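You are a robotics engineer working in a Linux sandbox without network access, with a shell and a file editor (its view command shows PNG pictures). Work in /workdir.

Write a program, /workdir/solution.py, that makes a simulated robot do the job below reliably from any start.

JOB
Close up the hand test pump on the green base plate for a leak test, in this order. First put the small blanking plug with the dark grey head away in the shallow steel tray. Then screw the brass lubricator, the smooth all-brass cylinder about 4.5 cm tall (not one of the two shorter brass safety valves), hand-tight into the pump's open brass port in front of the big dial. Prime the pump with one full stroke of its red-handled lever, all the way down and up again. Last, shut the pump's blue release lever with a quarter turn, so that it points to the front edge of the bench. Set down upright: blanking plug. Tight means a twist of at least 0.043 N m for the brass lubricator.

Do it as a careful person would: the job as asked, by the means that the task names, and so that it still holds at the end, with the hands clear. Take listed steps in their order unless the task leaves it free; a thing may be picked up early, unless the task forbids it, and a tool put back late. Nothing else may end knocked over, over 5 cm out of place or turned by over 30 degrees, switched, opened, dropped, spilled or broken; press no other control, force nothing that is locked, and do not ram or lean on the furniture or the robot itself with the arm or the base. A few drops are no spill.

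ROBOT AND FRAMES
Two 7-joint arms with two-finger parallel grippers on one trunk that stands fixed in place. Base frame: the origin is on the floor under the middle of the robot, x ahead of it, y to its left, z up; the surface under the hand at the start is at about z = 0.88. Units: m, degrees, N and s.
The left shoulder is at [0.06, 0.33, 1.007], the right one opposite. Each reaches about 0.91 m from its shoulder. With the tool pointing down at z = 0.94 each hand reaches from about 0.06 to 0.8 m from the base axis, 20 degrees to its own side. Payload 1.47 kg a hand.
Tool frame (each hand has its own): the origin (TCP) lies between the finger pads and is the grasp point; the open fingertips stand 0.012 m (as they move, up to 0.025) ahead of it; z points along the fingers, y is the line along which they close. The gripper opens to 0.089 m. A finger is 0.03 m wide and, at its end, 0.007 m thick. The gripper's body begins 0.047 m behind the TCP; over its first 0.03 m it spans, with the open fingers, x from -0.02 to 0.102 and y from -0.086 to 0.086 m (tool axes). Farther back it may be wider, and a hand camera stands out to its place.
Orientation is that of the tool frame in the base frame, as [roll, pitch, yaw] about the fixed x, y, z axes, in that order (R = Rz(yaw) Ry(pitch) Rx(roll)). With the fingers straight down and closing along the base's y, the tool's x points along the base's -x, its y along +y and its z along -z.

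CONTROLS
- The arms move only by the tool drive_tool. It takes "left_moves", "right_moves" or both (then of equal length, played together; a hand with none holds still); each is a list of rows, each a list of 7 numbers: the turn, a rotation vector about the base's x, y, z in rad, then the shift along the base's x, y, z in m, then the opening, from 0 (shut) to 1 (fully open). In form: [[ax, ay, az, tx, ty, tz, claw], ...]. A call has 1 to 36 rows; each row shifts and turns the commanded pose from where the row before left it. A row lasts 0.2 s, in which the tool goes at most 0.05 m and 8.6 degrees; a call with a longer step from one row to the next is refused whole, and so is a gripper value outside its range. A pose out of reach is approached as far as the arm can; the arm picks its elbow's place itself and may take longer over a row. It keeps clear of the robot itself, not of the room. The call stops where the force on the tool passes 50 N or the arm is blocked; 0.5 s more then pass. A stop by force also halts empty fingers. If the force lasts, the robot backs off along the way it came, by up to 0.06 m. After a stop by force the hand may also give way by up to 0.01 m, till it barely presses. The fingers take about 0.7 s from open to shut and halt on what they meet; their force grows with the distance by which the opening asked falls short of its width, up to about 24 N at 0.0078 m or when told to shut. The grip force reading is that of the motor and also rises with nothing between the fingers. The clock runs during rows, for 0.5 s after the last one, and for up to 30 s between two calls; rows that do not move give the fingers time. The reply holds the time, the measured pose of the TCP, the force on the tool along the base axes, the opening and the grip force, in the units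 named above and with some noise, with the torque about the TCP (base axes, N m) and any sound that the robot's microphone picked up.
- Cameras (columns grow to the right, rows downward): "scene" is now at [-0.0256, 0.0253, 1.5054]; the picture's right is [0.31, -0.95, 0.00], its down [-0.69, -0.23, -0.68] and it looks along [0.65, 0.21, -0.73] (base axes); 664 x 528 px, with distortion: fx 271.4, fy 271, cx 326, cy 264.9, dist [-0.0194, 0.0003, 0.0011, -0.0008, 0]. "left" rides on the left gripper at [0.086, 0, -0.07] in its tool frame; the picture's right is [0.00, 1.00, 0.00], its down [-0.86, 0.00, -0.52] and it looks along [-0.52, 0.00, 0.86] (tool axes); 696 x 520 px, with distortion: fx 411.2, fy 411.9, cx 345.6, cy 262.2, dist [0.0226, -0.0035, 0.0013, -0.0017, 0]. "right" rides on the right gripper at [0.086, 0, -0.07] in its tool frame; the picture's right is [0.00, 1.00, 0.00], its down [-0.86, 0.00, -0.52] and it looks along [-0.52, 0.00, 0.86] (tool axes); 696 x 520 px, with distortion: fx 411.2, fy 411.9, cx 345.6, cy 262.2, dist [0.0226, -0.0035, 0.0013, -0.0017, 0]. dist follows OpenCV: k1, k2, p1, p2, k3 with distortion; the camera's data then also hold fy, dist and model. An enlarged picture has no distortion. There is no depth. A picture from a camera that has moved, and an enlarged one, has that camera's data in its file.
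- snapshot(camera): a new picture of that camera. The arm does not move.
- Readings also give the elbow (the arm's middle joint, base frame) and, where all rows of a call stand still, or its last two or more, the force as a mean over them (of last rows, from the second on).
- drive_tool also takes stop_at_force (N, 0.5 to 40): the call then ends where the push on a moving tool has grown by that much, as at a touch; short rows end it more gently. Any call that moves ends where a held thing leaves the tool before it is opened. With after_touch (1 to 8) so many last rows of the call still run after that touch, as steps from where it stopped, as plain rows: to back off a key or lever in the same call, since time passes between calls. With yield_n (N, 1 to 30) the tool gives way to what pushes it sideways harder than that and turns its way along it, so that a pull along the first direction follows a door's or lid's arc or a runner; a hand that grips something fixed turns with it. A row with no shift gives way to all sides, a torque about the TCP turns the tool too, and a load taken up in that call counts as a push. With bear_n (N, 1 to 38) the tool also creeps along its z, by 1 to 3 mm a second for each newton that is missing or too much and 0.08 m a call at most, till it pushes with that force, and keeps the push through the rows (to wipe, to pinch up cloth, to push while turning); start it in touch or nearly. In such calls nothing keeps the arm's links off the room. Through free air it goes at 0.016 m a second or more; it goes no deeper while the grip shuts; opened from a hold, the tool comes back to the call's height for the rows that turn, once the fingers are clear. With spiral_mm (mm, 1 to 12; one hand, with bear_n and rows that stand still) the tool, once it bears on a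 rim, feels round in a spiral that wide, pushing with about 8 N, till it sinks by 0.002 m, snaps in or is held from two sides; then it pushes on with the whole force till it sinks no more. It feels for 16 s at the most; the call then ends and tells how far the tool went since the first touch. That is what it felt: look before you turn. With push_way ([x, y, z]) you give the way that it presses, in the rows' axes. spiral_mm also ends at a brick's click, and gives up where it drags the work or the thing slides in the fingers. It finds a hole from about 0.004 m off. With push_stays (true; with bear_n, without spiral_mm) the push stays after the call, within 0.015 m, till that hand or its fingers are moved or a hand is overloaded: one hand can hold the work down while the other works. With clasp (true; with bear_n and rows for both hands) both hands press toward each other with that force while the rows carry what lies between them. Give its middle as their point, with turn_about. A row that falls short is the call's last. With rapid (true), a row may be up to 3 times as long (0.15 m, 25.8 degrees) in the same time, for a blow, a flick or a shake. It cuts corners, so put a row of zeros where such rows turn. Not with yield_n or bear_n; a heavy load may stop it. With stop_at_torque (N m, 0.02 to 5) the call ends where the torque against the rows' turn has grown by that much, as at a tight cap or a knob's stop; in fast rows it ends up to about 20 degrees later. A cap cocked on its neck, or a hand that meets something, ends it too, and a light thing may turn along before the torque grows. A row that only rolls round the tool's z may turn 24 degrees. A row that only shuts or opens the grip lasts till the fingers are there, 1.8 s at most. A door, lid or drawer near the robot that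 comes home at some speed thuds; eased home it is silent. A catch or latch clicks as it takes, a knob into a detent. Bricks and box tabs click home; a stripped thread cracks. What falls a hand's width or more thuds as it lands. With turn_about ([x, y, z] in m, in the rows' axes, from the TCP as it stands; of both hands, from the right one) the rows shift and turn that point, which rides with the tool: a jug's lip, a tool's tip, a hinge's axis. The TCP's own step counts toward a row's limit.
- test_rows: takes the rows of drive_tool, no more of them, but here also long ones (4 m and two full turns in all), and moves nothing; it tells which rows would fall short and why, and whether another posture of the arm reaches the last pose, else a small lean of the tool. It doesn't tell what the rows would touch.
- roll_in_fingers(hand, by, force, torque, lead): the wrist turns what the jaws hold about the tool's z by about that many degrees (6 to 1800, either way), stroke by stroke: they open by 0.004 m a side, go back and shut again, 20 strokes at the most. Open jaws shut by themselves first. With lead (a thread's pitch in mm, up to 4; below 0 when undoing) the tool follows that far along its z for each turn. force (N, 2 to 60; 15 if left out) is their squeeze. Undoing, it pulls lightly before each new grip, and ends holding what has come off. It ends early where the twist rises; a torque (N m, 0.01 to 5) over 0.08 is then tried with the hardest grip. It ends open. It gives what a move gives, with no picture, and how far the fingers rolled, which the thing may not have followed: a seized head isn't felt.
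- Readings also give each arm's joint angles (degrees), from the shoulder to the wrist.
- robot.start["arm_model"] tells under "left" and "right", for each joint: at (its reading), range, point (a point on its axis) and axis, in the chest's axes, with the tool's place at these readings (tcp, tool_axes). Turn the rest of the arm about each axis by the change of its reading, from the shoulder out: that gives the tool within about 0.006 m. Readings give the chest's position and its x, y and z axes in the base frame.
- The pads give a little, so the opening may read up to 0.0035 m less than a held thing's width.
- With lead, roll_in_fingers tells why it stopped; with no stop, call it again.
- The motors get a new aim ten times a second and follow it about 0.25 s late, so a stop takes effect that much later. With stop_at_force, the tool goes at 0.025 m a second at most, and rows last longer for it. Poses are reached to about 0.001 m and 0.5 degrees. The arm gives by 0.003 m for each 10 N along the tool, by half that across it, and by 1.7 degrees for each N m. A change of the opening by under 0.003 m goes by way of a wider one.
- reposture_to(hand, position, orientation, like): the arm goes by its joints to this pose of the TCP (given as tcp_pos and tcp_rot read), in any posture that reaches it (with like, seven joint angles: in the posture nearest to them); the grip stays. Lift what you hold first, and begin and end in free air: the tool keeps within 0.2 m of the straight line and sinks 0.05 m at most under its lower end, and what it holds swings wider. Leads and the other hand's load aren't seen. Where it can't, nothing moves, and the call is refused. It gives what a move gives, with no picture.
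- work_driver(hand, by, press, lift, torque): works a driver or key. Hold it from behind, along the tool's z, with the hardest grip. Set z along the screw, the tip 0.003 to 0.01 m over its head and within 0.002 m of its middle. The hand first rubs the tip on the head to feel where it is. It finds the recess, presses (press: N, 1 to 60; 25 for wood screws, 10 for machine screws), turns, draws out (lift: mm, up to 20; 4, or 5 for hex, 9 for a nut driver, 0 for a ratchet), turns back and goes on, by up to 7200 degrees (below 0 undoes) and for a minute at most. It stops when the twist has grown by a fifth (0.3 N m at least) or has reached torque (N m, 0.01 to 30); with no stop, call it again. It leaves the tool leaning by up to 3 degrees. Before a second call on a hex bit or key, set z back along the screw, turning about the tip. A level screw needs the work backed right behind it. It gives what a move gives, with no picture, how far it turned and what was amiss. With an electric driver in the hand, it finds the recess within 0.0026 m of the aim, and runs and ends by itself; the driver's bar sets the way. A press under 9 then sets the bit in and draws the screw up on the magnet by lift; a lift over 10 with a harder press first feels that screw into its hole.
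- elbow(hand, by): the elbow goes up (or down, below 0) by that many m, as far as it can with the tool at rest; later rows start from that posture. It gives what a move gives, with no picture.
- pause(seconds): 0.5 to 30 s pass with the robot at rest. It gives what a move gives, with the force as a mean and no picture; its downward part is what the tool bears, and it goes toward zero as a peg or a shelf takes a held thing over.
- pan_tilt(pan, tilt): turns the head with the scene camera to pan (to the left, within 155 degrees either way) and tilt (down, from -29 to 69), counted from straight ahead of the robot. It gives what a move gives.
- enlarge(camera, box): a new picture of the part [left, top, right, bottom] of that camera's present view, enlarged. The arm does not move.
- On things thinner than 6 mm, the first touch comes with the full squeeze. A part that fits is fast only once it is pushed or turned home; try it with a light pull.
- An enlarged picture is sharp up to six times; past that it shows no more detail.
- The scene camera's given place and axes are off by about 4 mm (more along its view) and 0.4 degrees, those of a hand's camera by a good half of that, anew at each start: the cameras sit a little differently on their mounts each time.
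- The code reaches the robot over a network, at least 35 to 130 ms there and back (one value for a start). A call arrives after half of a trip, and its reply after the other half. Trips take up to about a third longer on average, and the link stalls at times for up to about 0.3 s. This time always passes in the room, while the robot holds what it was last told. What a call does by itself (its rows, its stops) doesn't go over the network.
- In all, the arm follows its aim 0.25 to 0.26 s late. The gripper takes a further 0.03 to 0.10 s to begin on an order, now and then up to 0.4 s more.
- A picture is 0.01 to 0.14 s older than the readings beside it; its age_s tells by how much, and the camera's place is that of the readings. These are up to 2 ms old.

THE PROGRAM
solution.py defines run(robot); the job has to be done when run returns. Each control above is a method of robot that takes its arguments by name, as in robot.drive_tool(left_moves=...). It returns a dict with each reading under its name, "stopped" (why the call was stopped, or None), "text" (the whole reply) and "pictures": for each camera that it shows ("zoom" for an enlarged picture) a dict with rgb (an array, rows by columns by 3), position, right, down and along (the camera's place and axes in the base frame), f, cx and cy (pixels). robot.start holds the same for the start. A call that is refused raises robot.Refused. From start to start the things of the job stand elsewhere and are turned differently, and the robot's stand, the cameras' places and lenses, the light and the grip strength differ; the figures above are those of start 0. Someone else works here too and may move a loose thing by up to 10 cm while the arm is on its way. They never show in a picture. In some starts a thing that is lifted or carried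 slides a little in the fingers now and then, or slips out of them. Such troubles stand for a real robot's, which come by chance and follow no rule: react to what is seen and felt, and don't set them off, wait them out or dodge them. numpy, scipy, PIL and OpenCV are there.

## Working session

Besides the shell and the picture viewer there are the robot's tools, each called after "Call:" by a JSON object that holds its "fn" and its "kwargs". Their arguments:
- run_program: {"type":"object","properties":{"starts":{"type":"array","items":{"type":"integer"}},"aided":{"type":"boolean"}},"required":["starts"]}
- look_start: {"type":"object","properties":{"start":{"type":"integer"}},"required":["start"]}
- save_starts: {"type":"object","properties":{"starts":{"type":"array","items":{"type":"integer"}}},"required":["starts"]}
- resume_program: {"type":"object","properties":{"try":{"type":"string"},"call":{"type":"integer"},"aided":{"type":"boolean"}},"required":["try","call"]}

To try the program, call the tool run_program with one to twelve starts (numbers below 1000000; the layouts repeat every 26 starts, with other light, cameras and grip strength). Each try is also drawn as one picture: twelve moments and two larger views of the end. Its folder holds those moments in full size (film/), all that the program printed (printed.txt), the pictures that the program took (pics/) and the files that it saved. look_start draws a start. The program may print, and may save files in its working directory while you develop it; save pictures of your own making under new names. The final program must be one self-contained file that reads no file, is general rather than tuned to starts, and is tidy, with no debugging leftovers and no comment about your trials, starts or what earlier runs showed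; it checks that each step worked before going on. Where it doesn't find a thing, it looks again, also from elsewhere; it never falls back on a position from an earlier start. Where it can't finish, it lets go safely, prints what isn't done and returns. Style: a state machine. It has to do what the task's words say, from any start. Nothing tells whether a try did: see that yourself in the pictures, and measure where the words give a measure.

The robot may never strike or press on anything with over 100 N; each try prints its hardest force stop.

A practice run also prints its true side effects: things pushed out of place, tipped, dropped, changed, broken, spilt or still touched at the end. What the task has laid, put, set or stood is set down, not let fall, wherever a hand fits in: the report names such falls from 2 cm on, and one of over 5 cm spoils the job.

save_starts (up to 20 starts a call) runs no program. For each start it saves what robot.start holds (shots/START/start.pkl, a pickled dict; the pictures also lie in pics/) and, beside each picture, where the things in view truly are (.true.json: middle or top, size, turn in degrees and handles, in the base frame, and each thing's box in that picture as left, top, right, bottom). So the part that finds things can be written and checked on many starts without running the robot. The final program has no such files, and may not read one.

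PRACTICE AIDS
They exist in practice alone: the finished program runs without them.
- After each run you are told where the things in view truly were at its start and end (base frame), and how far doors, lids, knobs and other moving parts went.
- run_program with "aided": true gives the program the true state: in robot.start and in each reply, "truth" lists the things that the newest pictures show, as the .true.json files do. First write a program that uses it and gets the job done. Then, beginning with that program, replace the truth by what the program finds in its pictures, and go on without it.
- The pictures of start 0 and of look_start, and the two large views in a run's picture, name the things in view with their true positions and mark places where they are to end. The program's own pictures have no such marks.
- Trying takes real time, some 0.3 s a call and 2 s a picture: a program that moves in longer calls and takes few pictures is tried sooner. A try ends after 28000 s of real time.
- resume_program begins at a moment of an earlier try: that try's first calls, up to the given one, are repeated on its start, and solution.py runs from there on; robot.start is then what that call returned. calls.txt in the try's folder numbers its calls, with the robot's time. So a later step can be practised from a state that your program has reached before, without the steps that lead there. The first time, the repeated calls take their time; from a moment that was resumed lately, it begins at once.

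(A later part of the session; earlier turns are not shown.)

```bash
cd /workdir && cat > dev/mont.py <<'E'
import cv2,sys,numpy as np
def mont(files,out,cols=3,scale=1.0,labels=None):
    ims=[cv2.imread(f) if isinstance(f,str) else f for f in files]
    ims=[cv2.resize(i,None,fx=scale,fy=scale,interpolation=cv2.INTER_AREA if scale<1 else cv2.INTER_CUBIC) for i in ims]
    h=max(i.shape[0] for i in ims); w=max(i.shape[1] for i in ims)
    rows=(len(ims)+cols-1)//cols
    M=np.zeros((rows*h,cols*w,3),np.uint8)
    for k,i in enumerate(ims):
        i=i.copy()
        if labels: cv2.putText(i,str(labels[k]),(5,20),0,0.6,(0,255,255),2)
        M[k//cols*h:k//cols*h+i.shape[0],k%cols*w:k%cols*w+i.shape[1]]=i
    cv2.imwrite(out,M)
if __name__=='__main__':
    mont(sys.argv[4:],sys.argv[1],int(sys.argv[2]),float(sys.argv[3]),[f.replace('/pics','')[-28:] for f in sys.argv[4:]])
E
python3 dev/mont.py view/a.png 3 1 shots/{1,2,3,5,6,10}/pics/000_scene.png;python3 dev/mont.py view/b.png 3 1 shots/{1,2,3,5,6,10}/pics/000_left.png
```

```text
(no output)
```

View /workdir/view/a.png

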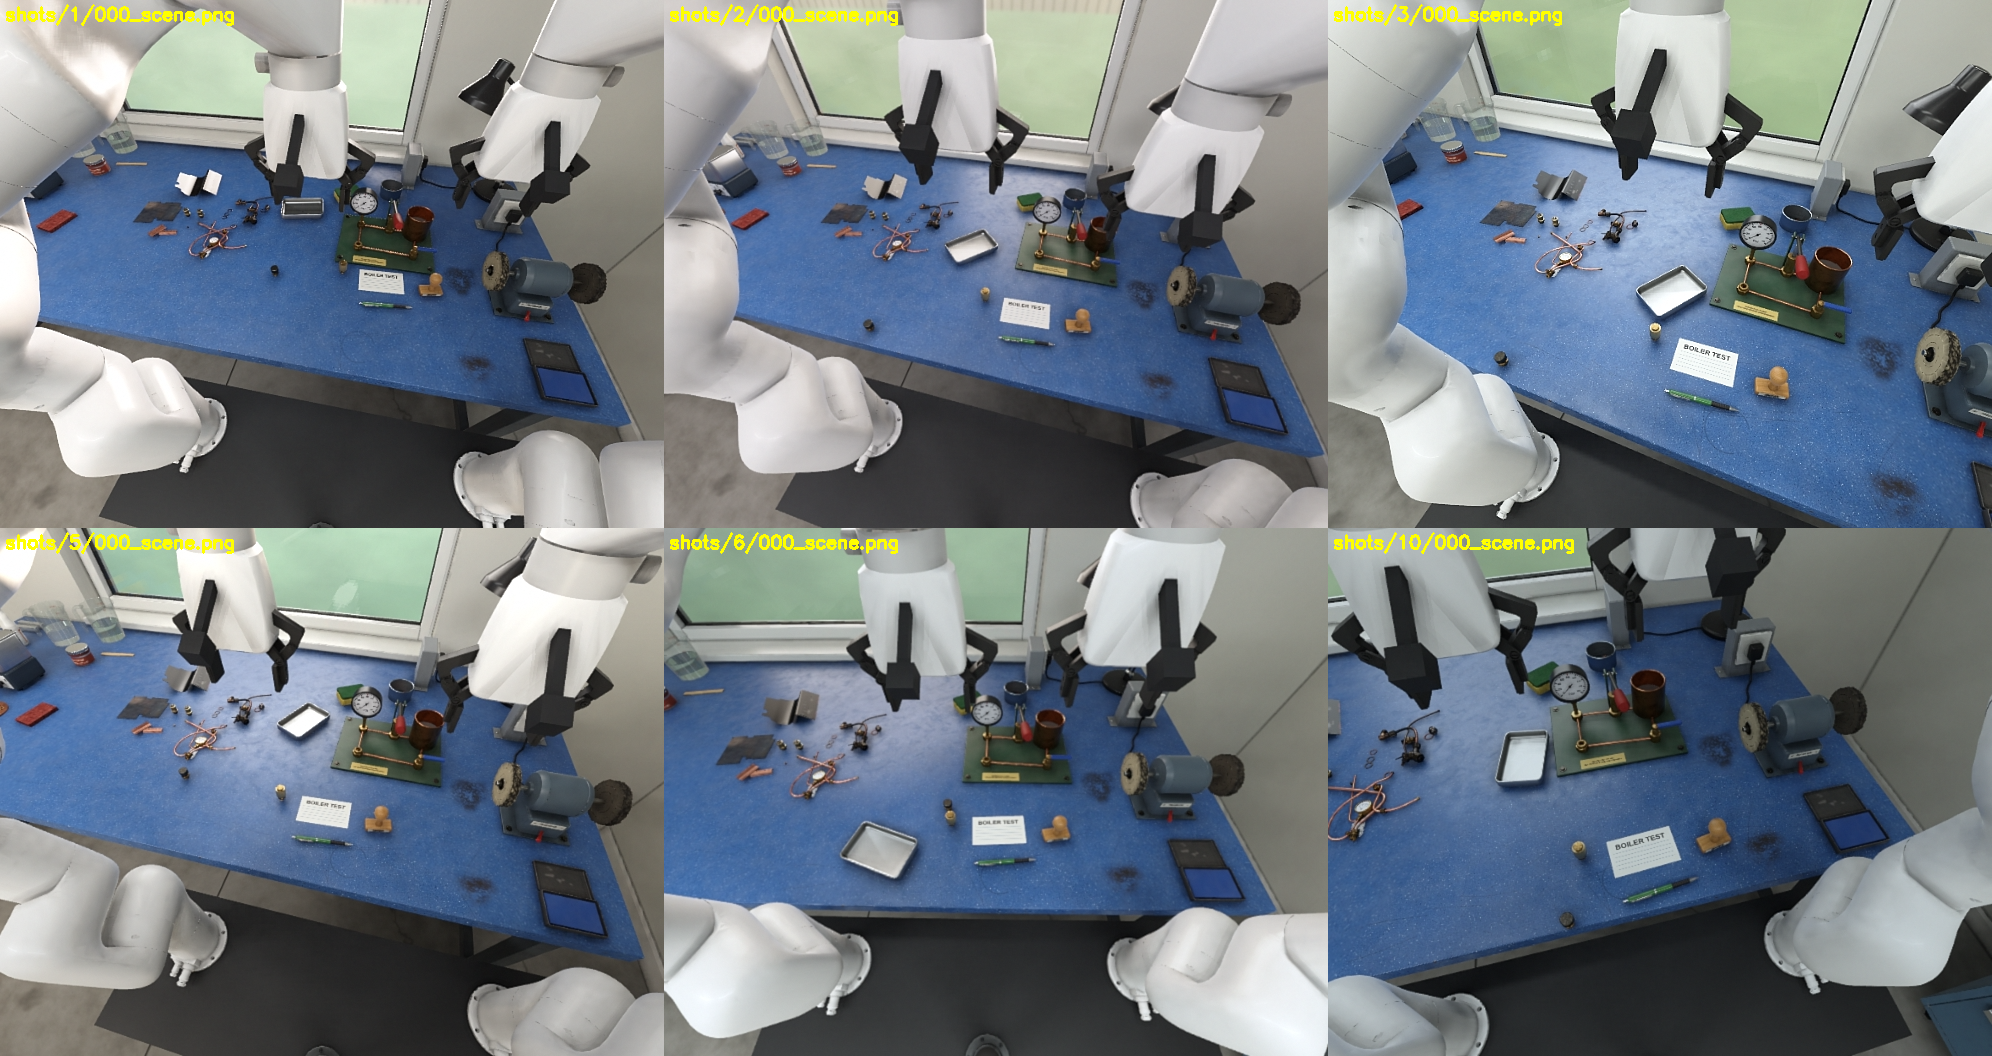

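View /workdir/view/b.png

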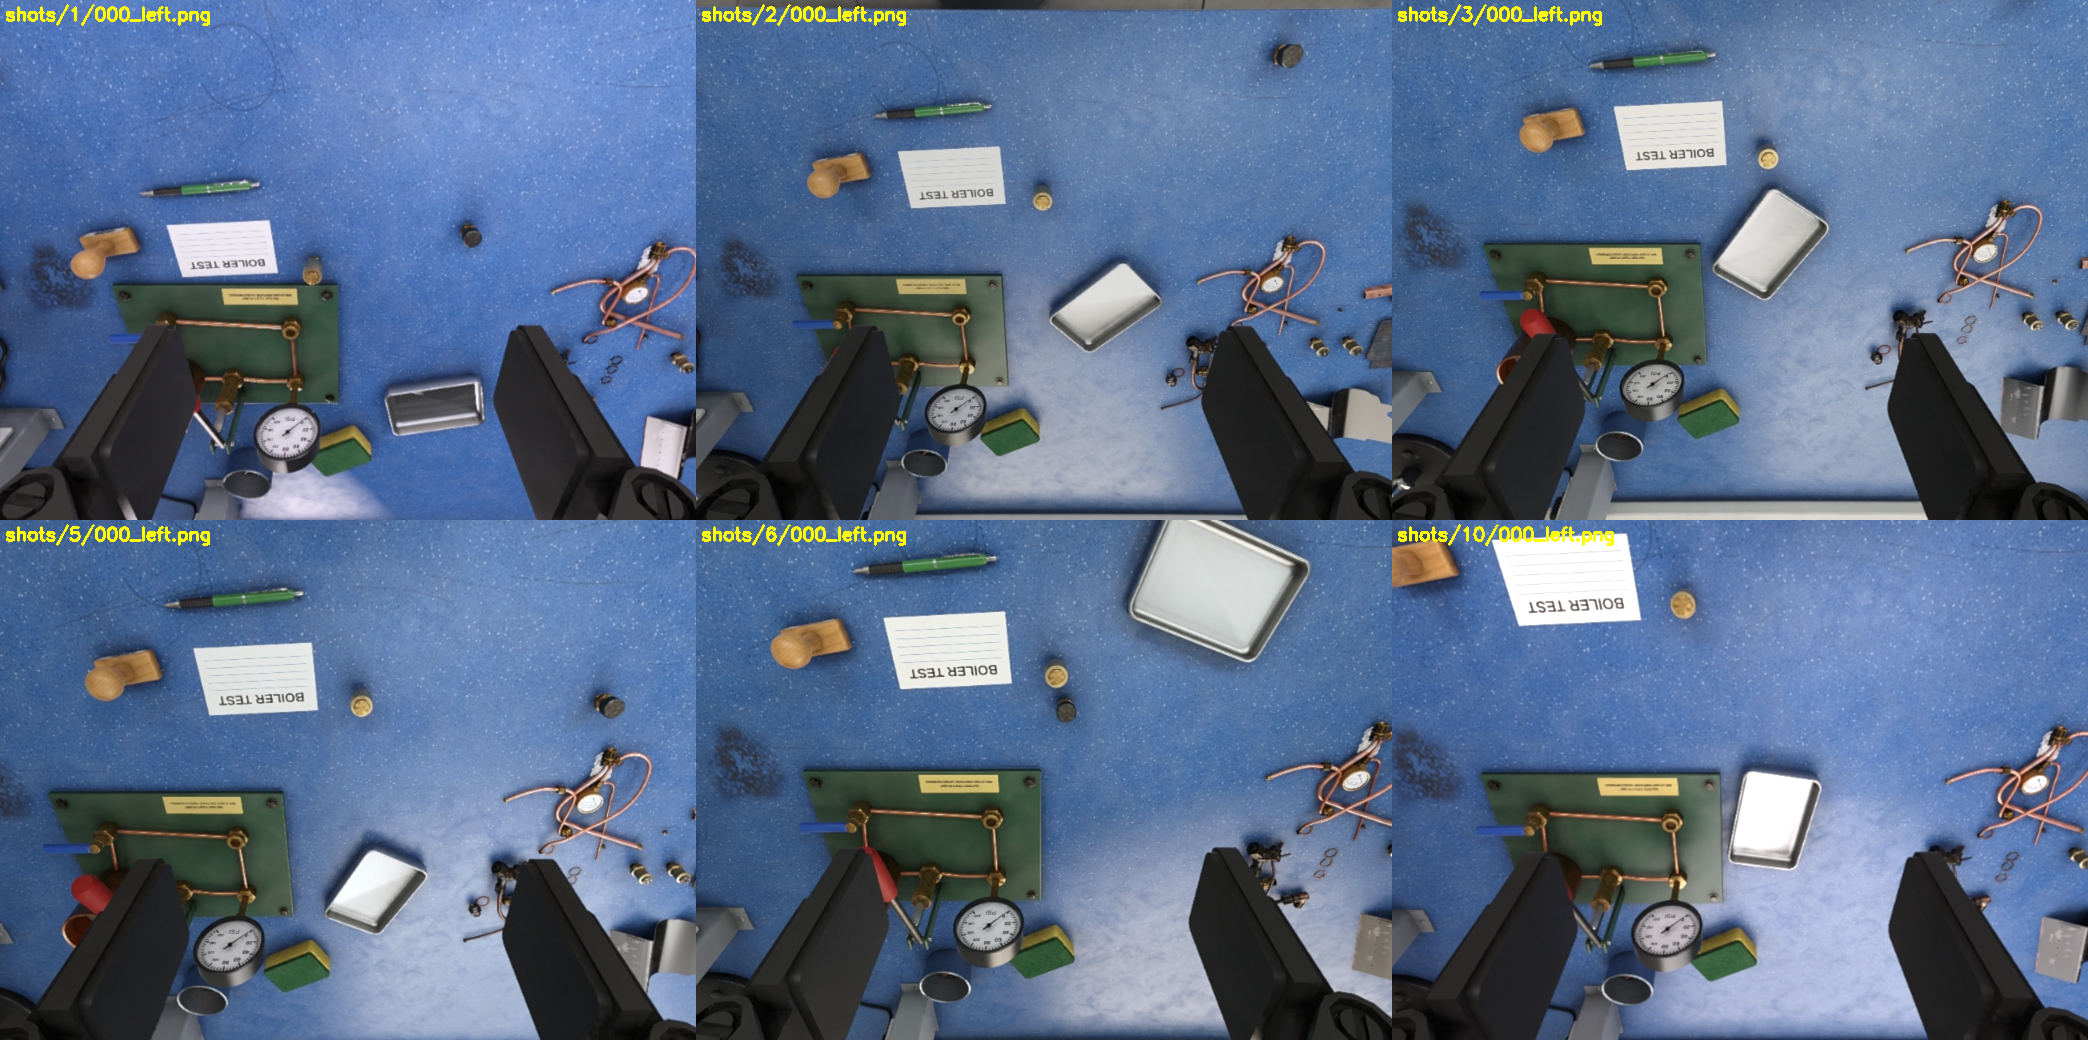

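```bash
cd /workdir && cat > dev/geo.py <<'E'
import numpy as np, cv2, pickle, json
def project(p,P):
    P=np.asarray(P,float); d=P-np.asarray(p['position'])
    z=d@np.asarray(p['along']); x=d@np.asarray(p['right'])/z; y=d@np.asarray(p['down'])/z
    k=p.get('dist')
    if k is not None:
        r2=x*x+y*y; g=1+k[0]*r2+k[1]*r2*r2+k[4]*r2**3
        x,y=x*g+2*k[2]*x*y+k[3]*(r2+2*x*x), y*g+k[2]*(r2+2*y*y)+2*k[3]*x*y
    return np.stack([p['cx']+p['f']*x,p['cy']+p.get('fy',p['f'])*y],-1)
def ortho(p,z,x0,x1,y0,y1,res):
    xs=np.arange(x1,x0,-res); ys=np.arange(y1,y0,-res)
    X,Y=np.meshgrid(xs,ys,indexing='ij')
    uv=project(p,np.stack([X,Y,np.full_like(X,z)],-1)).astype(np.float32)
    return cv2.remap(p['rgb'],uv[...,0],uv[...,1],cv2.INTER_CUBIC)
def load(path):
    p=json.load(open(path.replace('.png','.json')))
    p={k:(np.array(v) if isinstance(v,list) else v) for k,v in p.items()}
    p['rgb']=cv2.imread(path)[...,::-1].copy()
    return p
E
cat > dev/o.py <<'E'
import sys; sys.path.insert(0,'dev')
from geo import *; from mont import mont
ims=[]
for s in range(26):
    p=load(f'shots/{s}/pics/000_scene.png')
    ims.append(ortho(p,0.88,0.05,0.9,-0.35,0.7,0.0027)[...,::-1])
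mont(ims,'view/a.png',5,1,list(range(26)))
E
python3 dev/o.py
```

```text
(no output)
```

View /workdir/view/a.png

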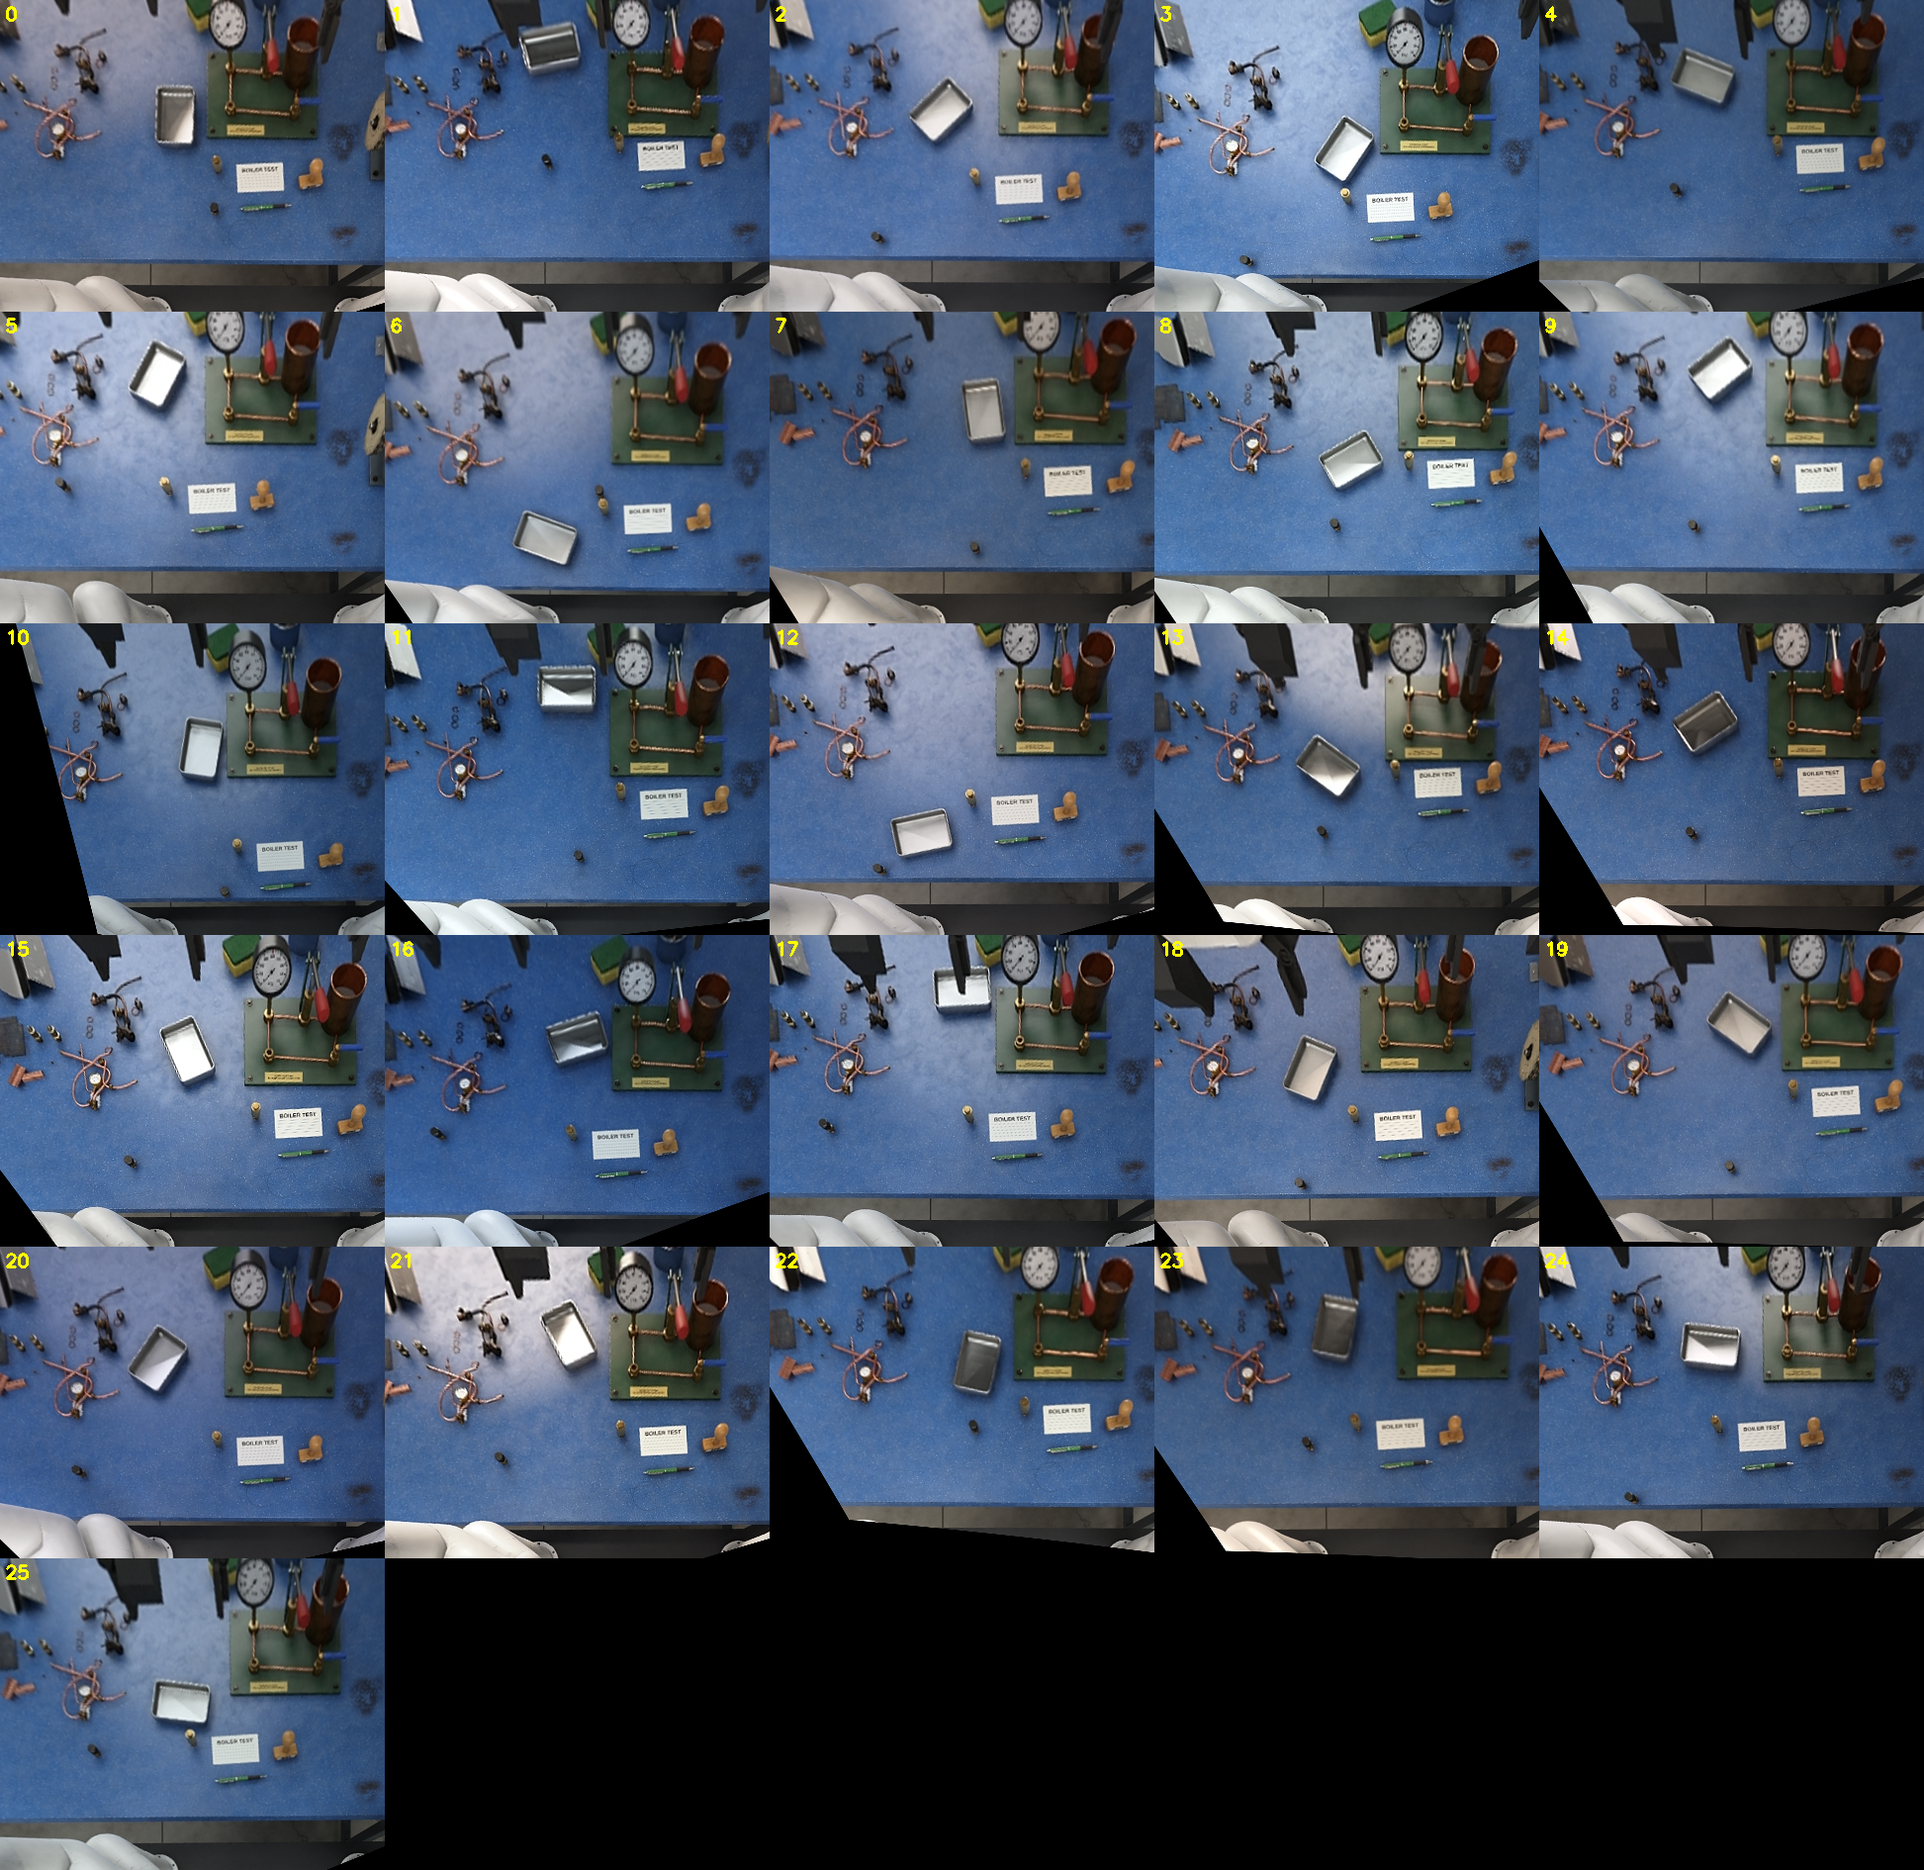

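```bash
cd /workdir && cat > dev/base.py <<'E'
import numpy as np, cv2, time
from scipy.spatial.transform import Rotation as Rot
def down(yaw=0.0,pitch=0.0,roll=0.0):
    return Rot.from_euler('z',yaw,degrees=True)*Rot.from_euler('y',pitch,degrees=True)*Rot.from_euler('x',roll,degrees=True)*Rot.from_euler('xyz',[180,0,180],degrees=True)
class B:
    def __init__(s,robot):
        s.r=robot; s.last=robot.start; s.grip={'left':1.0,'right':1.0}
    def pos(s,h): return np.array(s.last[h+'_tcp_pos'])
    def rot(s,h): return Rot.from_euler('xyz',s.last[h+'_tcp_rot'],degrees=True)
    def call(s,name,**k):
        o=getattr(s.r,name)(**k)
        if 'left_tcp_pos' in o: s.last=o
        return o
    def rows(s,h,p=None,R=None,g=None,step=0.04,ang=7.5):
        d=np.zeros(3) if p is None else np.array(p)-s.pos(h)
        w=np.zeros(3) if R is None else (R*s.rot(h).inv()).as_rotvec()
        if g is not None: s.grip[h]=g
        n=int(max(1,np.ceil(np.linalg.norm(d)/step),np.ceil(np.degrees(np.linalg.norm(w))/ang)))
        return [[*map(float,w/n),*map(float,d/n),s.grip[h]] for _ in range(n)]
    def go(s,h,p=None,R=None,g=None,step=0.04,ang=7.5,**k):
        rows=s.rows(h,p,R,g,step,ang)
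        for i in range(0,len(rows),36):
            o=s.call('drive_tool',**{h+'_moves':rows[i:i+36]},**k)
            if o['stopped']: break
        print(h,'go',None if p is None else np.round(p,4),'->',s.pos(h),s.last[h+'_tcp_rot'],'F',s.last[h+'_wrist_force'],'T',s.last[h+'_torque'],'gap',s.last[h+'_finger_gap'],s.last[h+'_finger_force'],'J',s.last[h+'_joint angles'],o['stopped'],list(o.get('pictures',{})))
        return o
    def truth(s,name,key=None):
        for t in s.r.start['truth']:
            if t['name']==name and (key is None or key in t): return t
E
cat > dev/p1.py <<'E'
def run(robot):
    b=B(robot)
    print(type(robot.start['truth']), robot.start['truth'])
    print([m for m in dir(robot) if not m.startswith('_')])
    L=np.array([0.441,0.1,0.88]); P=np.array([0.328,0.107,0.88]); port=np.array([0.595,0.065,0.908])
    o=b.go('right',[0.3,-0.33,1.25]); print(o['text']); print(o.keys())
    def look(h,target,R,dist,zoom=4):
        al=R.apply([-0.5167,0,0.8561]); cam=np.array(target)-al*dist
        b.go(h,cam-R.apply([0.086,0,-0.07]),R)
        w=348/zoom; hh=260/zoom
        o=b.call('enlarge',camera=h,box=[int(346-w),int(262-hh),int(346+w),int(262+hh)])
        print(o['text'][:300]); print({k:(v if k!='rgb' else v.shape) for k,v in o['pictures']['zoom'].items()})
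    look('left',P+[0,0,0.015],down(0),0.22)
    look('left',P+[0,0,0.015],down(-40,-30),0.28,5)
    look('left',L+[0,0,0.022],down(-40,-30),0.28,5)
    look('left',L+[0,0,0.022],down(0),0.22)
    look('left',port,down(0),0.30,4)
    look('left',port+[0,0,0.03],down(-60,-30),0.36,3)
    b.go('left',[0.4,0.2,1.2],down(0))
    look('right',[0.585,-0.13,0.93],down(0),0.36,3)
    look('right',[0.6,-0.03,1.0],down(0,-30),0.36,2)
    b.go('right',[0.45,-0.2,1.25],down(0,0))
    look('right',[0.585,-0.13,0.93],down(0,30),0.40,3)
E
cat dev/base.py dev/p1.py > solution.py
```

```text
(no output)
```

Call:
{"fn": "run_program", "kwargs": {"starts": [0], "aided": true}}

```text
start 0: the program ran to its end; ended at 23 s after 21 calls; force stops 0; side effects: none; picture: runs/003_start0/film.png
truly, at the start (base frame, m): blanking plug middle [0.328, 0.107, 0.895], turned -176.0 degrees; steel parts tray top [0.576, 0.212, 0.883], turned -91.0 degrees; test port middle [0.595, 0.065, 0.898], turned -90.0 degrees; pump lever middle [0.584, -0.03, 1.033], turned to -0.0 degrees (shut 0.0, open 30.0); release lever middle [0.585, -0.131, 0.929], turned to 90.0 degrees (shut 0.0, open 90.0); rubber stamp middle [0.411, -0.15, 0.919], turned -80.0 degrees; brass lubricator middle [0.441, 0.1, 0.902], turned -90.0 degrees; pen middle [0.341, -0.03, 0.885], turned -85.0 degrees; index card middle [0.426, -0.015, 0.88], turned -87.0 degrees; polishing mop middle [0.48, -0.39, 0.985], turned to 0.0 degrees (shut 0.0, open 360.0); steel parts tray middle [0.576, 0.212, 0.891], turned -1.0 degrees
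truly, at the end (base frame, m): blanking plug middle [0.328, 0.107, 0.895], turned -176.0 degrees; steel parts tray top [0.576, 0.212, 0.883], turned -91.0 degrees; test port middle [0.595, 0.065, 0.898], turned -90.0 degrees; pump lever middle [0.584, -0.03, 1.033], turned to -0.0 degrees (shut 0.0, open 30.0); release lever middle [0.585, -0.131, 0.929], turned to 90.0 degrees (shut 0.0, open 90.0); brass lubricator middle [0.441, 0.1, 0.902], turned -90.0 degrees; polishing mop middle [0.48, -0.39, 0.985], turned to 0.0 degrees (shut 0.0, open 360.0); rubber stamp middle [0.411, -0.15, 0.919], turned -80.0 degrees; steel parts tray middle [0.576, 0.212, 0.891], turned -1.0 degrees; pump ram middle [0.695, -0.03, 0.96], slid to 0.0 (shut -0.001, open 0.02); gauge needle middle [0.69, 0.073, 0.984], turned to -0.0 degrees (shut 0.0, open 272.0); index card middle [0.426, -0.015, 0.88], turned -87.0 degrees; pen middle [0.341, -0.03, 0.885], turned -85.0 degrees; polisher switch middle [0.412, -0.383, 0.908], turned to 0.0 degrees (shut 0.0, open 50.0); bench polisher cord middle [0.656, -0.388, 0.89]; bench polisher plug middle [0.763, -0.41, 0.965], turned -90.0 degrees
truly, parts that move: pump lever turns from 0 (shut) to 30 (open) degrees: -0 at the start, -0 to -0 on the way, -0 at the end; release lever turns from 0 (shut) to 90 (open) degrees: 90 at the start, 90 to 90 on the way, 90 at the end; polishing mop turns from 0 (shut) to 360 (open) degrees: 0 at the start, 0 to 0 on the way, 0 at the end; polisher switch turns from 0 (shut) to 50 (open) degrees: 0 at the start, 0 to 0 on the way, 0 at the end; gauge needle turns from 0 (shut) to 272 (open) degrees: -0 at the start, -0 to -0 on the way, -0 at the end; pump ram slides from -1 (shut) to 20 (open) mm: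 0 at the start, 0 to 0 on the way, 0 at the end
0.4921 0.2432 1.0943] -> [0.4928 0.2419 1.0943] [179.8, 31.0, 120.0] F [-0.3, -0.4, -0.6] T [-0.03, 0.03, 0.02] gap 0.0888 0.1 J [127.3, -104.8, -34.7, 118.9, -77.9, 114.2, -175.7] stopped in row 9 (left hand): the arm was blocked (forearm on something outside); the commanded pose is now the measured one []
3.00 times; it has an f, cx and cy of its own
{'position': array([0.437 , 0.3364, 1.1115]), 'right': array([0.8644, 0.5027, 0.0026]), 'down': array([ 0.2325, -0.4044,  0.8845]), 'along': array([ 0.4457, -0.764 , -0.4665]), 'f': 1232.6, 'cx': 346.2, 'cy': 260.8, 'age_s': 0.027, 'rgb': (517, 696, 3)}
left go [0.4 0.2 1.2] -> [0.3998 0.2005 1.2008] [180.0, 0.1, -179.9] F [0.7, 0.4, -0.1] T [-0.04, 0.02, -0.02] gap 0.0888 0.0 J [134.7, -60.0, -42.3, 88.8, -50.3, 130.6, -107.6] None []
right go [ 0.485  -0.13    1.1682] -> [ 0.485  -0.13    1.1663] [-179.9, -0.1, -180.0] F [-0.6, 1.2, -0.3] T [-0.02, 0.0, 0.01] gap 0.089 0.2 J [40.6, 2.1, -15.9, 81.6, 0.5, 96.6, -155.2] None []
3.00 times; it has an f, cx and cy of its own
{'position': array([ 0.3986, -0.1302,  1.2373]), 'right': array([-6.0e-04,  1.0e+00, -1.7e-03]), 'down': array([0.857 , 0.0013, 0.5152]), 'along': array([ 0.5152, -0.0012, -0.857 ]), 'f': 1232.6, 'cx': 346.2, 'cy': 260.8, 'age_s': 0.018, 'rgb': (517, 696, 3)}
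right go [ 0.3943 -0.03    1.1563] -> [ 0.3937 -0.0302  1.1573] [179.6, 30.2, 179.7] F [-1.1, 0.0, -0.2] T [0.0, 0.02, 0.03] gap 0.089 0.0 J [48.2, -20.9, 3.8, 115.3, -23.7, 67.6, -122.1] None []
2.00 times; it has an f, cx and cy of its own
{'position': array([ 0.2832, -0.0302,  1.1752]), 'right': array([-3.0e-04,  1.0e+00,  4.6e-03]), 'down': array([ 0.4811, -0.0039,  0.8767]), 'along': array([ 0.8767,  0.0025, -0.4811]), 'f': 821.3, 'cx': 346.4, 'cy': 259.2, 'age_s': 0.028, 'rgb': (517, 696, 3)}
right go [ 0.45 -0.2   1.25] -> [ 0.4511 -0.1994  1.2503] [180.0, 0.1, -179.7] F [-0.2, -0.3, 0.1] T [-0.01, 0.0, -0.01] gap 0.089 0.1 J [39.7, -1.7, -20.5, 70.4, -0.7, 111.1, -161.3] None []
right go [ 0.6167 -0.13    1.2263] -> [ 0.4977 -0.1802  1.2431] [-179.9, -8.5, -179.7] F [0.2, 0.2, 0.7] T [0.0, 0.0, 0.01] gap 0.089 0.1 J [26.4, 27.7, -23.1, 29.7, 15.0, 132.2, -166.0] None []
3.00 times; it has an f, cx and cy of its own
{'position': array([ 0.4227, -0.1808,  1.3256]), 'right': array([-0.0061,  1.    , -0.0028]), 'down': array([0.9231, 0.0067, 0.3846]), 'along': array([ 3.846e-01, -3.000e-04, -9.231e-01]), 'f': 1232.6, 'cx': 346.2, 'cy': 260.8, 'age_s': 0.025, 'rgb': (517, 696, 3)}
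```

```bash
cd /workdir && cut -c1-420 runs/003_start0/printed.txt | head -60; ls runs/003_start0 runs/003_start0/pics; cat runs/003_start0/calls.txt | cut -c1-200
```

```text
<class 'list'> [{'name': 'blanking plug', 'centre': [0.328, 0.107, 0.895], 'size': [0.022, 0.022, 0.031], 'yaw': -176.0, 'tilt': 0, 'foot_top_z': [0.88, 0.911]}, {'name': 'steel parts tray', 'top': [0.576, 0.212, 0.883], 'size': [0.084, 0.132], 'yaw': -91.0}, {'name': 'test port', 'centre': [0.595, 0.065, 0.898], 'size': [0.03, 0.026, 0.02], 'yaw': -90.0, 'tilt': 0, 'foot_top_z': [0.888, 0.908]}, {'name': 'pump lever
['Refused', 'start']
right go [ 0.3  -0.33  1.25] -> [ 0.2991 -0.3307  1.2502] [179.8, 0.0, 180.0] F [-0.8, 0.1, -0.4] T [-0.04, -0.02, 0.01] gap 0.089 0.1 J [36.4, -35.9, -17.1, 97.2, -11.0, 117.0, -162.7] None []
t: 1.8
left_tcp_pos: [0.3517, 0.1729, 1.266]
left_tcp_rot: [180.0, 0.0, -180.0]
left_wrist_force: [0.4, 0.0, 0.6]
left_torque: [-0.01, -0.03, 0.01]
left_finger_gap: 0.0888
left_finger_force: 0.1
left_joint angles: [45.0, -15.7, -11.9, 81.4, -3.5, 114.0, -147.9]
left_elbow: [0.0454, 0.3555, 1.3006]
right_tcp_pos: [0.2991, -0.3307, 1.2502]
right_tcp_rot: [179.8, 0.0, 180.0]
right_wrist_force: [-0.8, 0.1, -0.4]
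right_torque: [-0.04, -0.02, 0.01]
right_finger_gap: 0.089
right_finger_force: 0.1
right_joint angles: [36.4, -35.9, -17.1, 97.2, -11.0, 117.0, -162.7]
right_elbow: [-0.0356, -0.4224, 1.2725]
right joints allow a turn about the tool's z of: [360.0, -80.0]
chest position: [0.0, -0.0, 1.007]
chest axes: [[1.0, 0.0, 0.0], [0.0, 1.0, -0.0001], [0.0, 0.0001, 1.0]]
head pan, tilt: [18.3, 47.0]
dict_keys(['stopped', 'text', 't', 'left_tcp_pos', 'left_tcp_rot', 'left_wrist_force', 'left_torque', 'left_finger_gap', 'left_finger_force', 'left_joint angles', 'left_elbow', 'right_tcp_pos', 'right_tcp_rot', 'right_wrist_force', 'right_torque', 'right_finger_gap', 'right_finger_force', 'right_joint angles', 'right_elbow', "right joints allow a turn about the tool's z of", 'chest position', 'chest axes', 'head pan,
left go [0.3003 0.107  1.0133] -> [0.3002 0.1068 1.0136] [179.9, 0.0, 179.9] F [-0.1, 0.5, 0.4] T [-0.03, 0.01, -0.02] gap 0.0888 0.1 J [47.2, -29.4, -3.5, 136.6, -1.9, 72.9, -135.3] None []
3.99 times; it has an f, cx and cy of its own
{'position': array([0.2147, 0.1064, 1.0848]), 'right': array([-3.0e-04,  1.0e+00,  1.1e-03]), 'down': array([ 8.566e-01, -4.000e-04,  5.160e-01]), 'along': array([ 0.516 ,  0.0011, -0.8566]), 'f': 1640.1, 'cx': 345.8, 'cy': 259.5, 'age_s': 0.039, 'rgb': (517, 696, 3)}
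left go [0.2241 0.1942 1.0126] -> [0.2237 0.1945 1.0128] [-179.6, 30.2, 140.0] F [0.0, -0.5, -0.2] T [-0.04, 0.02, -0.01] gap 0.0888 0.0 J [58.8, -95.3, -10.2, 170.9, -18.9, 75.2, -162.9] None []
4.98 times; it has an f, cx and cy of its own
{'position': array([0.1404, 0.2652, 1.0315]), 'right': array([ 0.6444,  0.7647, -0.0065]), 'down': array([ 0.3714, -0.3056,  0.8767]), 'along': array([ 0.6684, -0.5674, -0.4809]), 'f': 2048.3, 'cx': 348.1, 'cy': 259.7, 'age_s': 0.024, 'rgb': (517, 696, 3)}
left go [0.3371 0.1872 1.0196] -> [0.3386 0.1874 1.019 ] [179.9, 29.4, 140.2] F [-0.2, 0.3, -0.4] T [0.0, -0.01, 0.02] gap 0.0888 0.2 J [69.2, -72.7, -35.3, 159.3, -43.3, 62.0, -159.8] None []
4.98 times; it has an f, cx and cy of its own
{'position': array([0.2543, 0.2567, 1.0384]), 'right': array([0.6387, 0.7695, 0.0017]), 'down': array([ 0.3765, -0.3144,  0.8714]), 'along': array([ 0.6711, -0.556 , -0.4905]), 'f': 2048.3, 'cx': 348.1, 'cy': 259.7, 'age_s': 0.036, 'rgb': (517, 696, 3)}
left go [0.4133 0.1    1.0203] -> [0.4135 0.0992 1.0207] [179.7, 0.2, 179.9] F [0.5, -0.7, -0.2] T [-0.05, 0.01, -0.01] gap 0.0888 0.1 J [85.2, -16.2, -46.4, 119.2, -12.6, 72.6, -136.3] None []
3.99 times; it has an f, cx and cy of its own
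{'position': array([0.3275, 0.0984, 1.0914]), 'right': array([0.0014, 1.    , 0.0041]), 'down': array([ 0.8546, -0.0033,  0.5193]), 'along': array([ 0.5193,  0.0028, -0.8545]), 'f': 1640.1, 'cx': 345.8, 'cy': 259.5, 'age_s': 0.045, 'rgb': (517, 696, 3)}
left go [0.526  0.065  1.0948] -> [0.5254 0.065  1.0946] [-179.8, 0.2, -180.0] F [0.3, -0.1, -0.2] T [0.01, 0.01, -0.01] gap 0.0888 0.1 J [75.4, 19.2, -57.6, 80.8, 16.3, 88.4, -161.1] None []
3.99 times; it has an f, cx and cy of its own
{'position': array([0.4394, 0.0646, 1.165 ]), 'right': array([ 2.0e-04,  1.0e+00, -3.9e-03]), 'down': array([0.8547, 0.0018, 0.5192]), 'along': array([ 0.5192, -0.0035, -0.8547]), 'f': 1640.1, 'cx': 345.8, 'cy': 259.5, 'age_s': 0.042, 'rgb': (517, 696, 3)}
left go [0.4921 0.2432 1.0943] -> [0.4928 0.2419 1.0943] [179.8, 31.0, 120.0] F [-0.3, -0.4, -0.6] T [-0.03, 0.03, 0.02] gap 0.0888 0.1 J [127.3, -104.8, -34.7, 118.9, -77.9, 114.2, -175.7] stopped in row 9 (left hand): the arm was blocked (forearm on something outside); the commanded pose is now the measured one []
3.00 times; it has an f, cx and cy of its own
{'position': array([0.437 , 0.3364, 1.1115]), 'right': array([0.8644, 0.5027, 0.0026]), 'down': array([ 0.2325, -0.4044,  0.8845]), 'along': array([ 0.4457, -0.764 , -0.4665]), 'f': 1232.6, 'cx': 346.2, 'cy': 260.8, 'age_s': 0.027, 'rgb': (517, 696, 3)}
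left go [0.4 0.2 1.2] -> [0.3998 0.2005 1.2008] [180.0, 0.1, -179.9] F [0.7, 0.4, -0.1] T [-0.04, 0.02, -0.02] gap 0.0888 0.0 J [134.7, -60.0, -42.3, 88.8, -50.3, 130.6, -107.6] None []
right go [ 0.485  -0.13    1.1682] -> [ 0.485  -0.13    1.1663] [-179.9, -0.1, -180.0] F [-0.6, 1.2, -0.3] T [-0.02, 0.0, 0.01] gap 0.089 0.2 J [40.6, 2.1, -15.9, 81.6, 0.5, 96.6, -155.2] None []
3.00 times; it has an f, cx and cy of its own
{'position': array([ 0.3986, -0.1302,  1.2373]), 'right': array([-6.0e-04,  1.0e+00, -1.7e-03]), 'down': array([0.857 , 0.0013, 0.5152]), 'along': array([ 0.5152, -0.0012, -0.857 ]), 'f': 1232.6, 'cx': 346.2, 'cy': 260.8, 'age_s': 0.018, 'rgb': (517, 696, 3)}
right go [ 0.3943 -0.03    1.1563] -> [ 0.3937 -0.0302  1.1573] [179.6, 30.2, 179.7] F [-1.1, 0.0, -0.2] T [0.0, 0.02, 0.03] gap 0.089 0.0 J [48.2, -20.9, 3.8, 115.3, -23.7, 67.6, -122.1] None []
2.00 times; it has an f, cx and cy of its own
{'position': array([ 0.2832, -0.0302,  1.1752]), 'right': array([-3.0e-04,  1.0e+00,  4.6e-03]), 'down': array([ 0.4811, -0.0039,  0.8767]), 'along': array([ 0.8767,  0.0025, -0.4811]), 'f': 821.3, 'cx': 346.4, 'cy': 259.2, 'age_s': 0.028, 'rgb': (517, 696, 3)}
right go [ 0.45 -0.2   1.25] -> [ 0.4511 -0.1994  1.2503] [180.0, 0.1, -179.7] F [-0.2, -0.3, 0.1] T [-0.01, 0.0, -0.01] gap 0.089 0.1 J [39.7, -1.7, -20.5, 70.4, -0.7, 111.1, -161.3] None []
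right go [ 0.6167 -0.13    1.2263] -> [ 0.4977 -0.1802  1.2431] [-179.9, -8.5, -179.7] F [0.2, 0.2, 0.7] T [0.0, 0.0, 0.01] gap 0.089 0.1 J [26.4, 27.7, -23.1, 29.7, 15.0, 132.2, -166.0] None []
3.00 times; it has an f, cx and cy of its own
{'position': array([ 0.4227, -0.1808,  1.3256]), 'right': array([-0.0061,  1.    , -0.0028]), 'down': array([0.9231, 0.0067, 0.3846]), 'along': array([ 3.846e-01, -3.000e-04, -9.231e-01]), 'f': 1232.6, 'cx': 346.2, 'cy': 260.8, 'age_s': 0.025, 'rgb': (517, 696, 3)}
runs/003_start0:
calls.txt
film
film.png
pics
printed.txt
solution.py

runs/003_start0/pics:
000_left.json
000_left.png
000_right.json
000_right.png
000_scene.json
000_scene.png
003_zoom.json
003_zoom.png
006_zoom.json
006_zoom.png
008_zoom.json
008_zoom.png
010_zoom.json
010_zoom.png
012_zoom.json
012_zoom.png
015_zoom.json
015_zoom.png
018_zoom.json
018_zoom.png
021_zoom.json
021_zoom.png
024_zoom.json
024_zoom.png
1 1.8 s drive_tool
2 3.8 s drive_tool
3 3.9 s enlarge
4 5.8 s drive_tool
5 5.9 s enlarge
6 7.1 s drive_tool
7 7.2 s enlarge
8 9.2 s drive_tool
9 9.2 s enlarge
10 10.7 s drive_tool
11 10.8 s enlarge
12 13.6 s drive_tool
13 13.6 s enlarge
14 16.0 s drive_tool
15 18.3 s drive_tool
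16 18.4 s enlarge
17 20.0 s drive_tool
18 20.0 s enlarge
19 22.0 s drive_tool
20 23.2 s drive_tool
21 23.2 s enlarge
```

View /workdir/runs/003_start0/film.png

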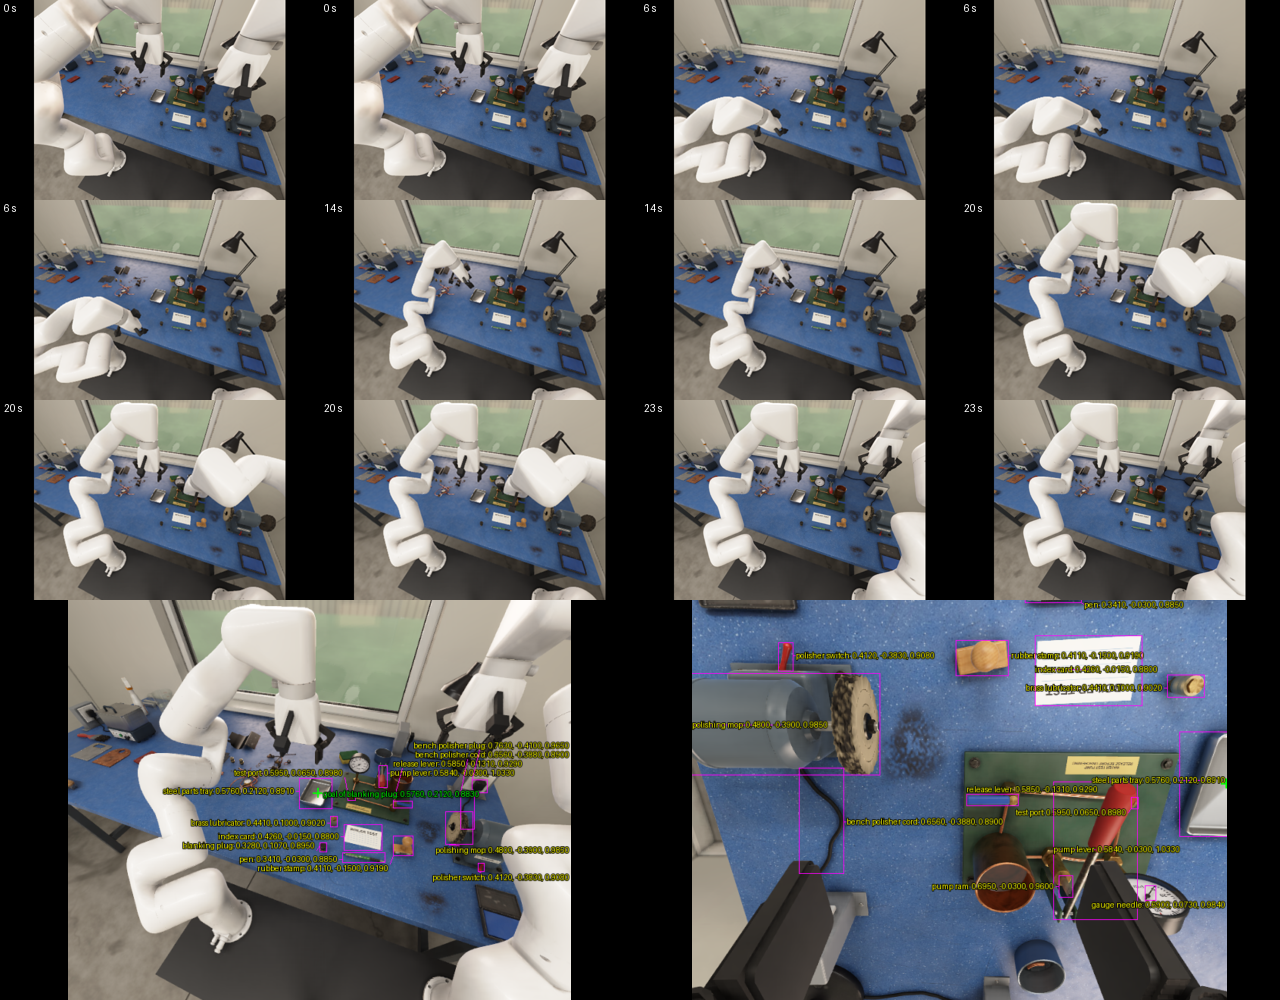

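```bash
cd /workdir && python3 dev/mont.py view/a.png 3 0.9 runs/003_start0/pics/*zoom.png
```

```text
(no output)
```

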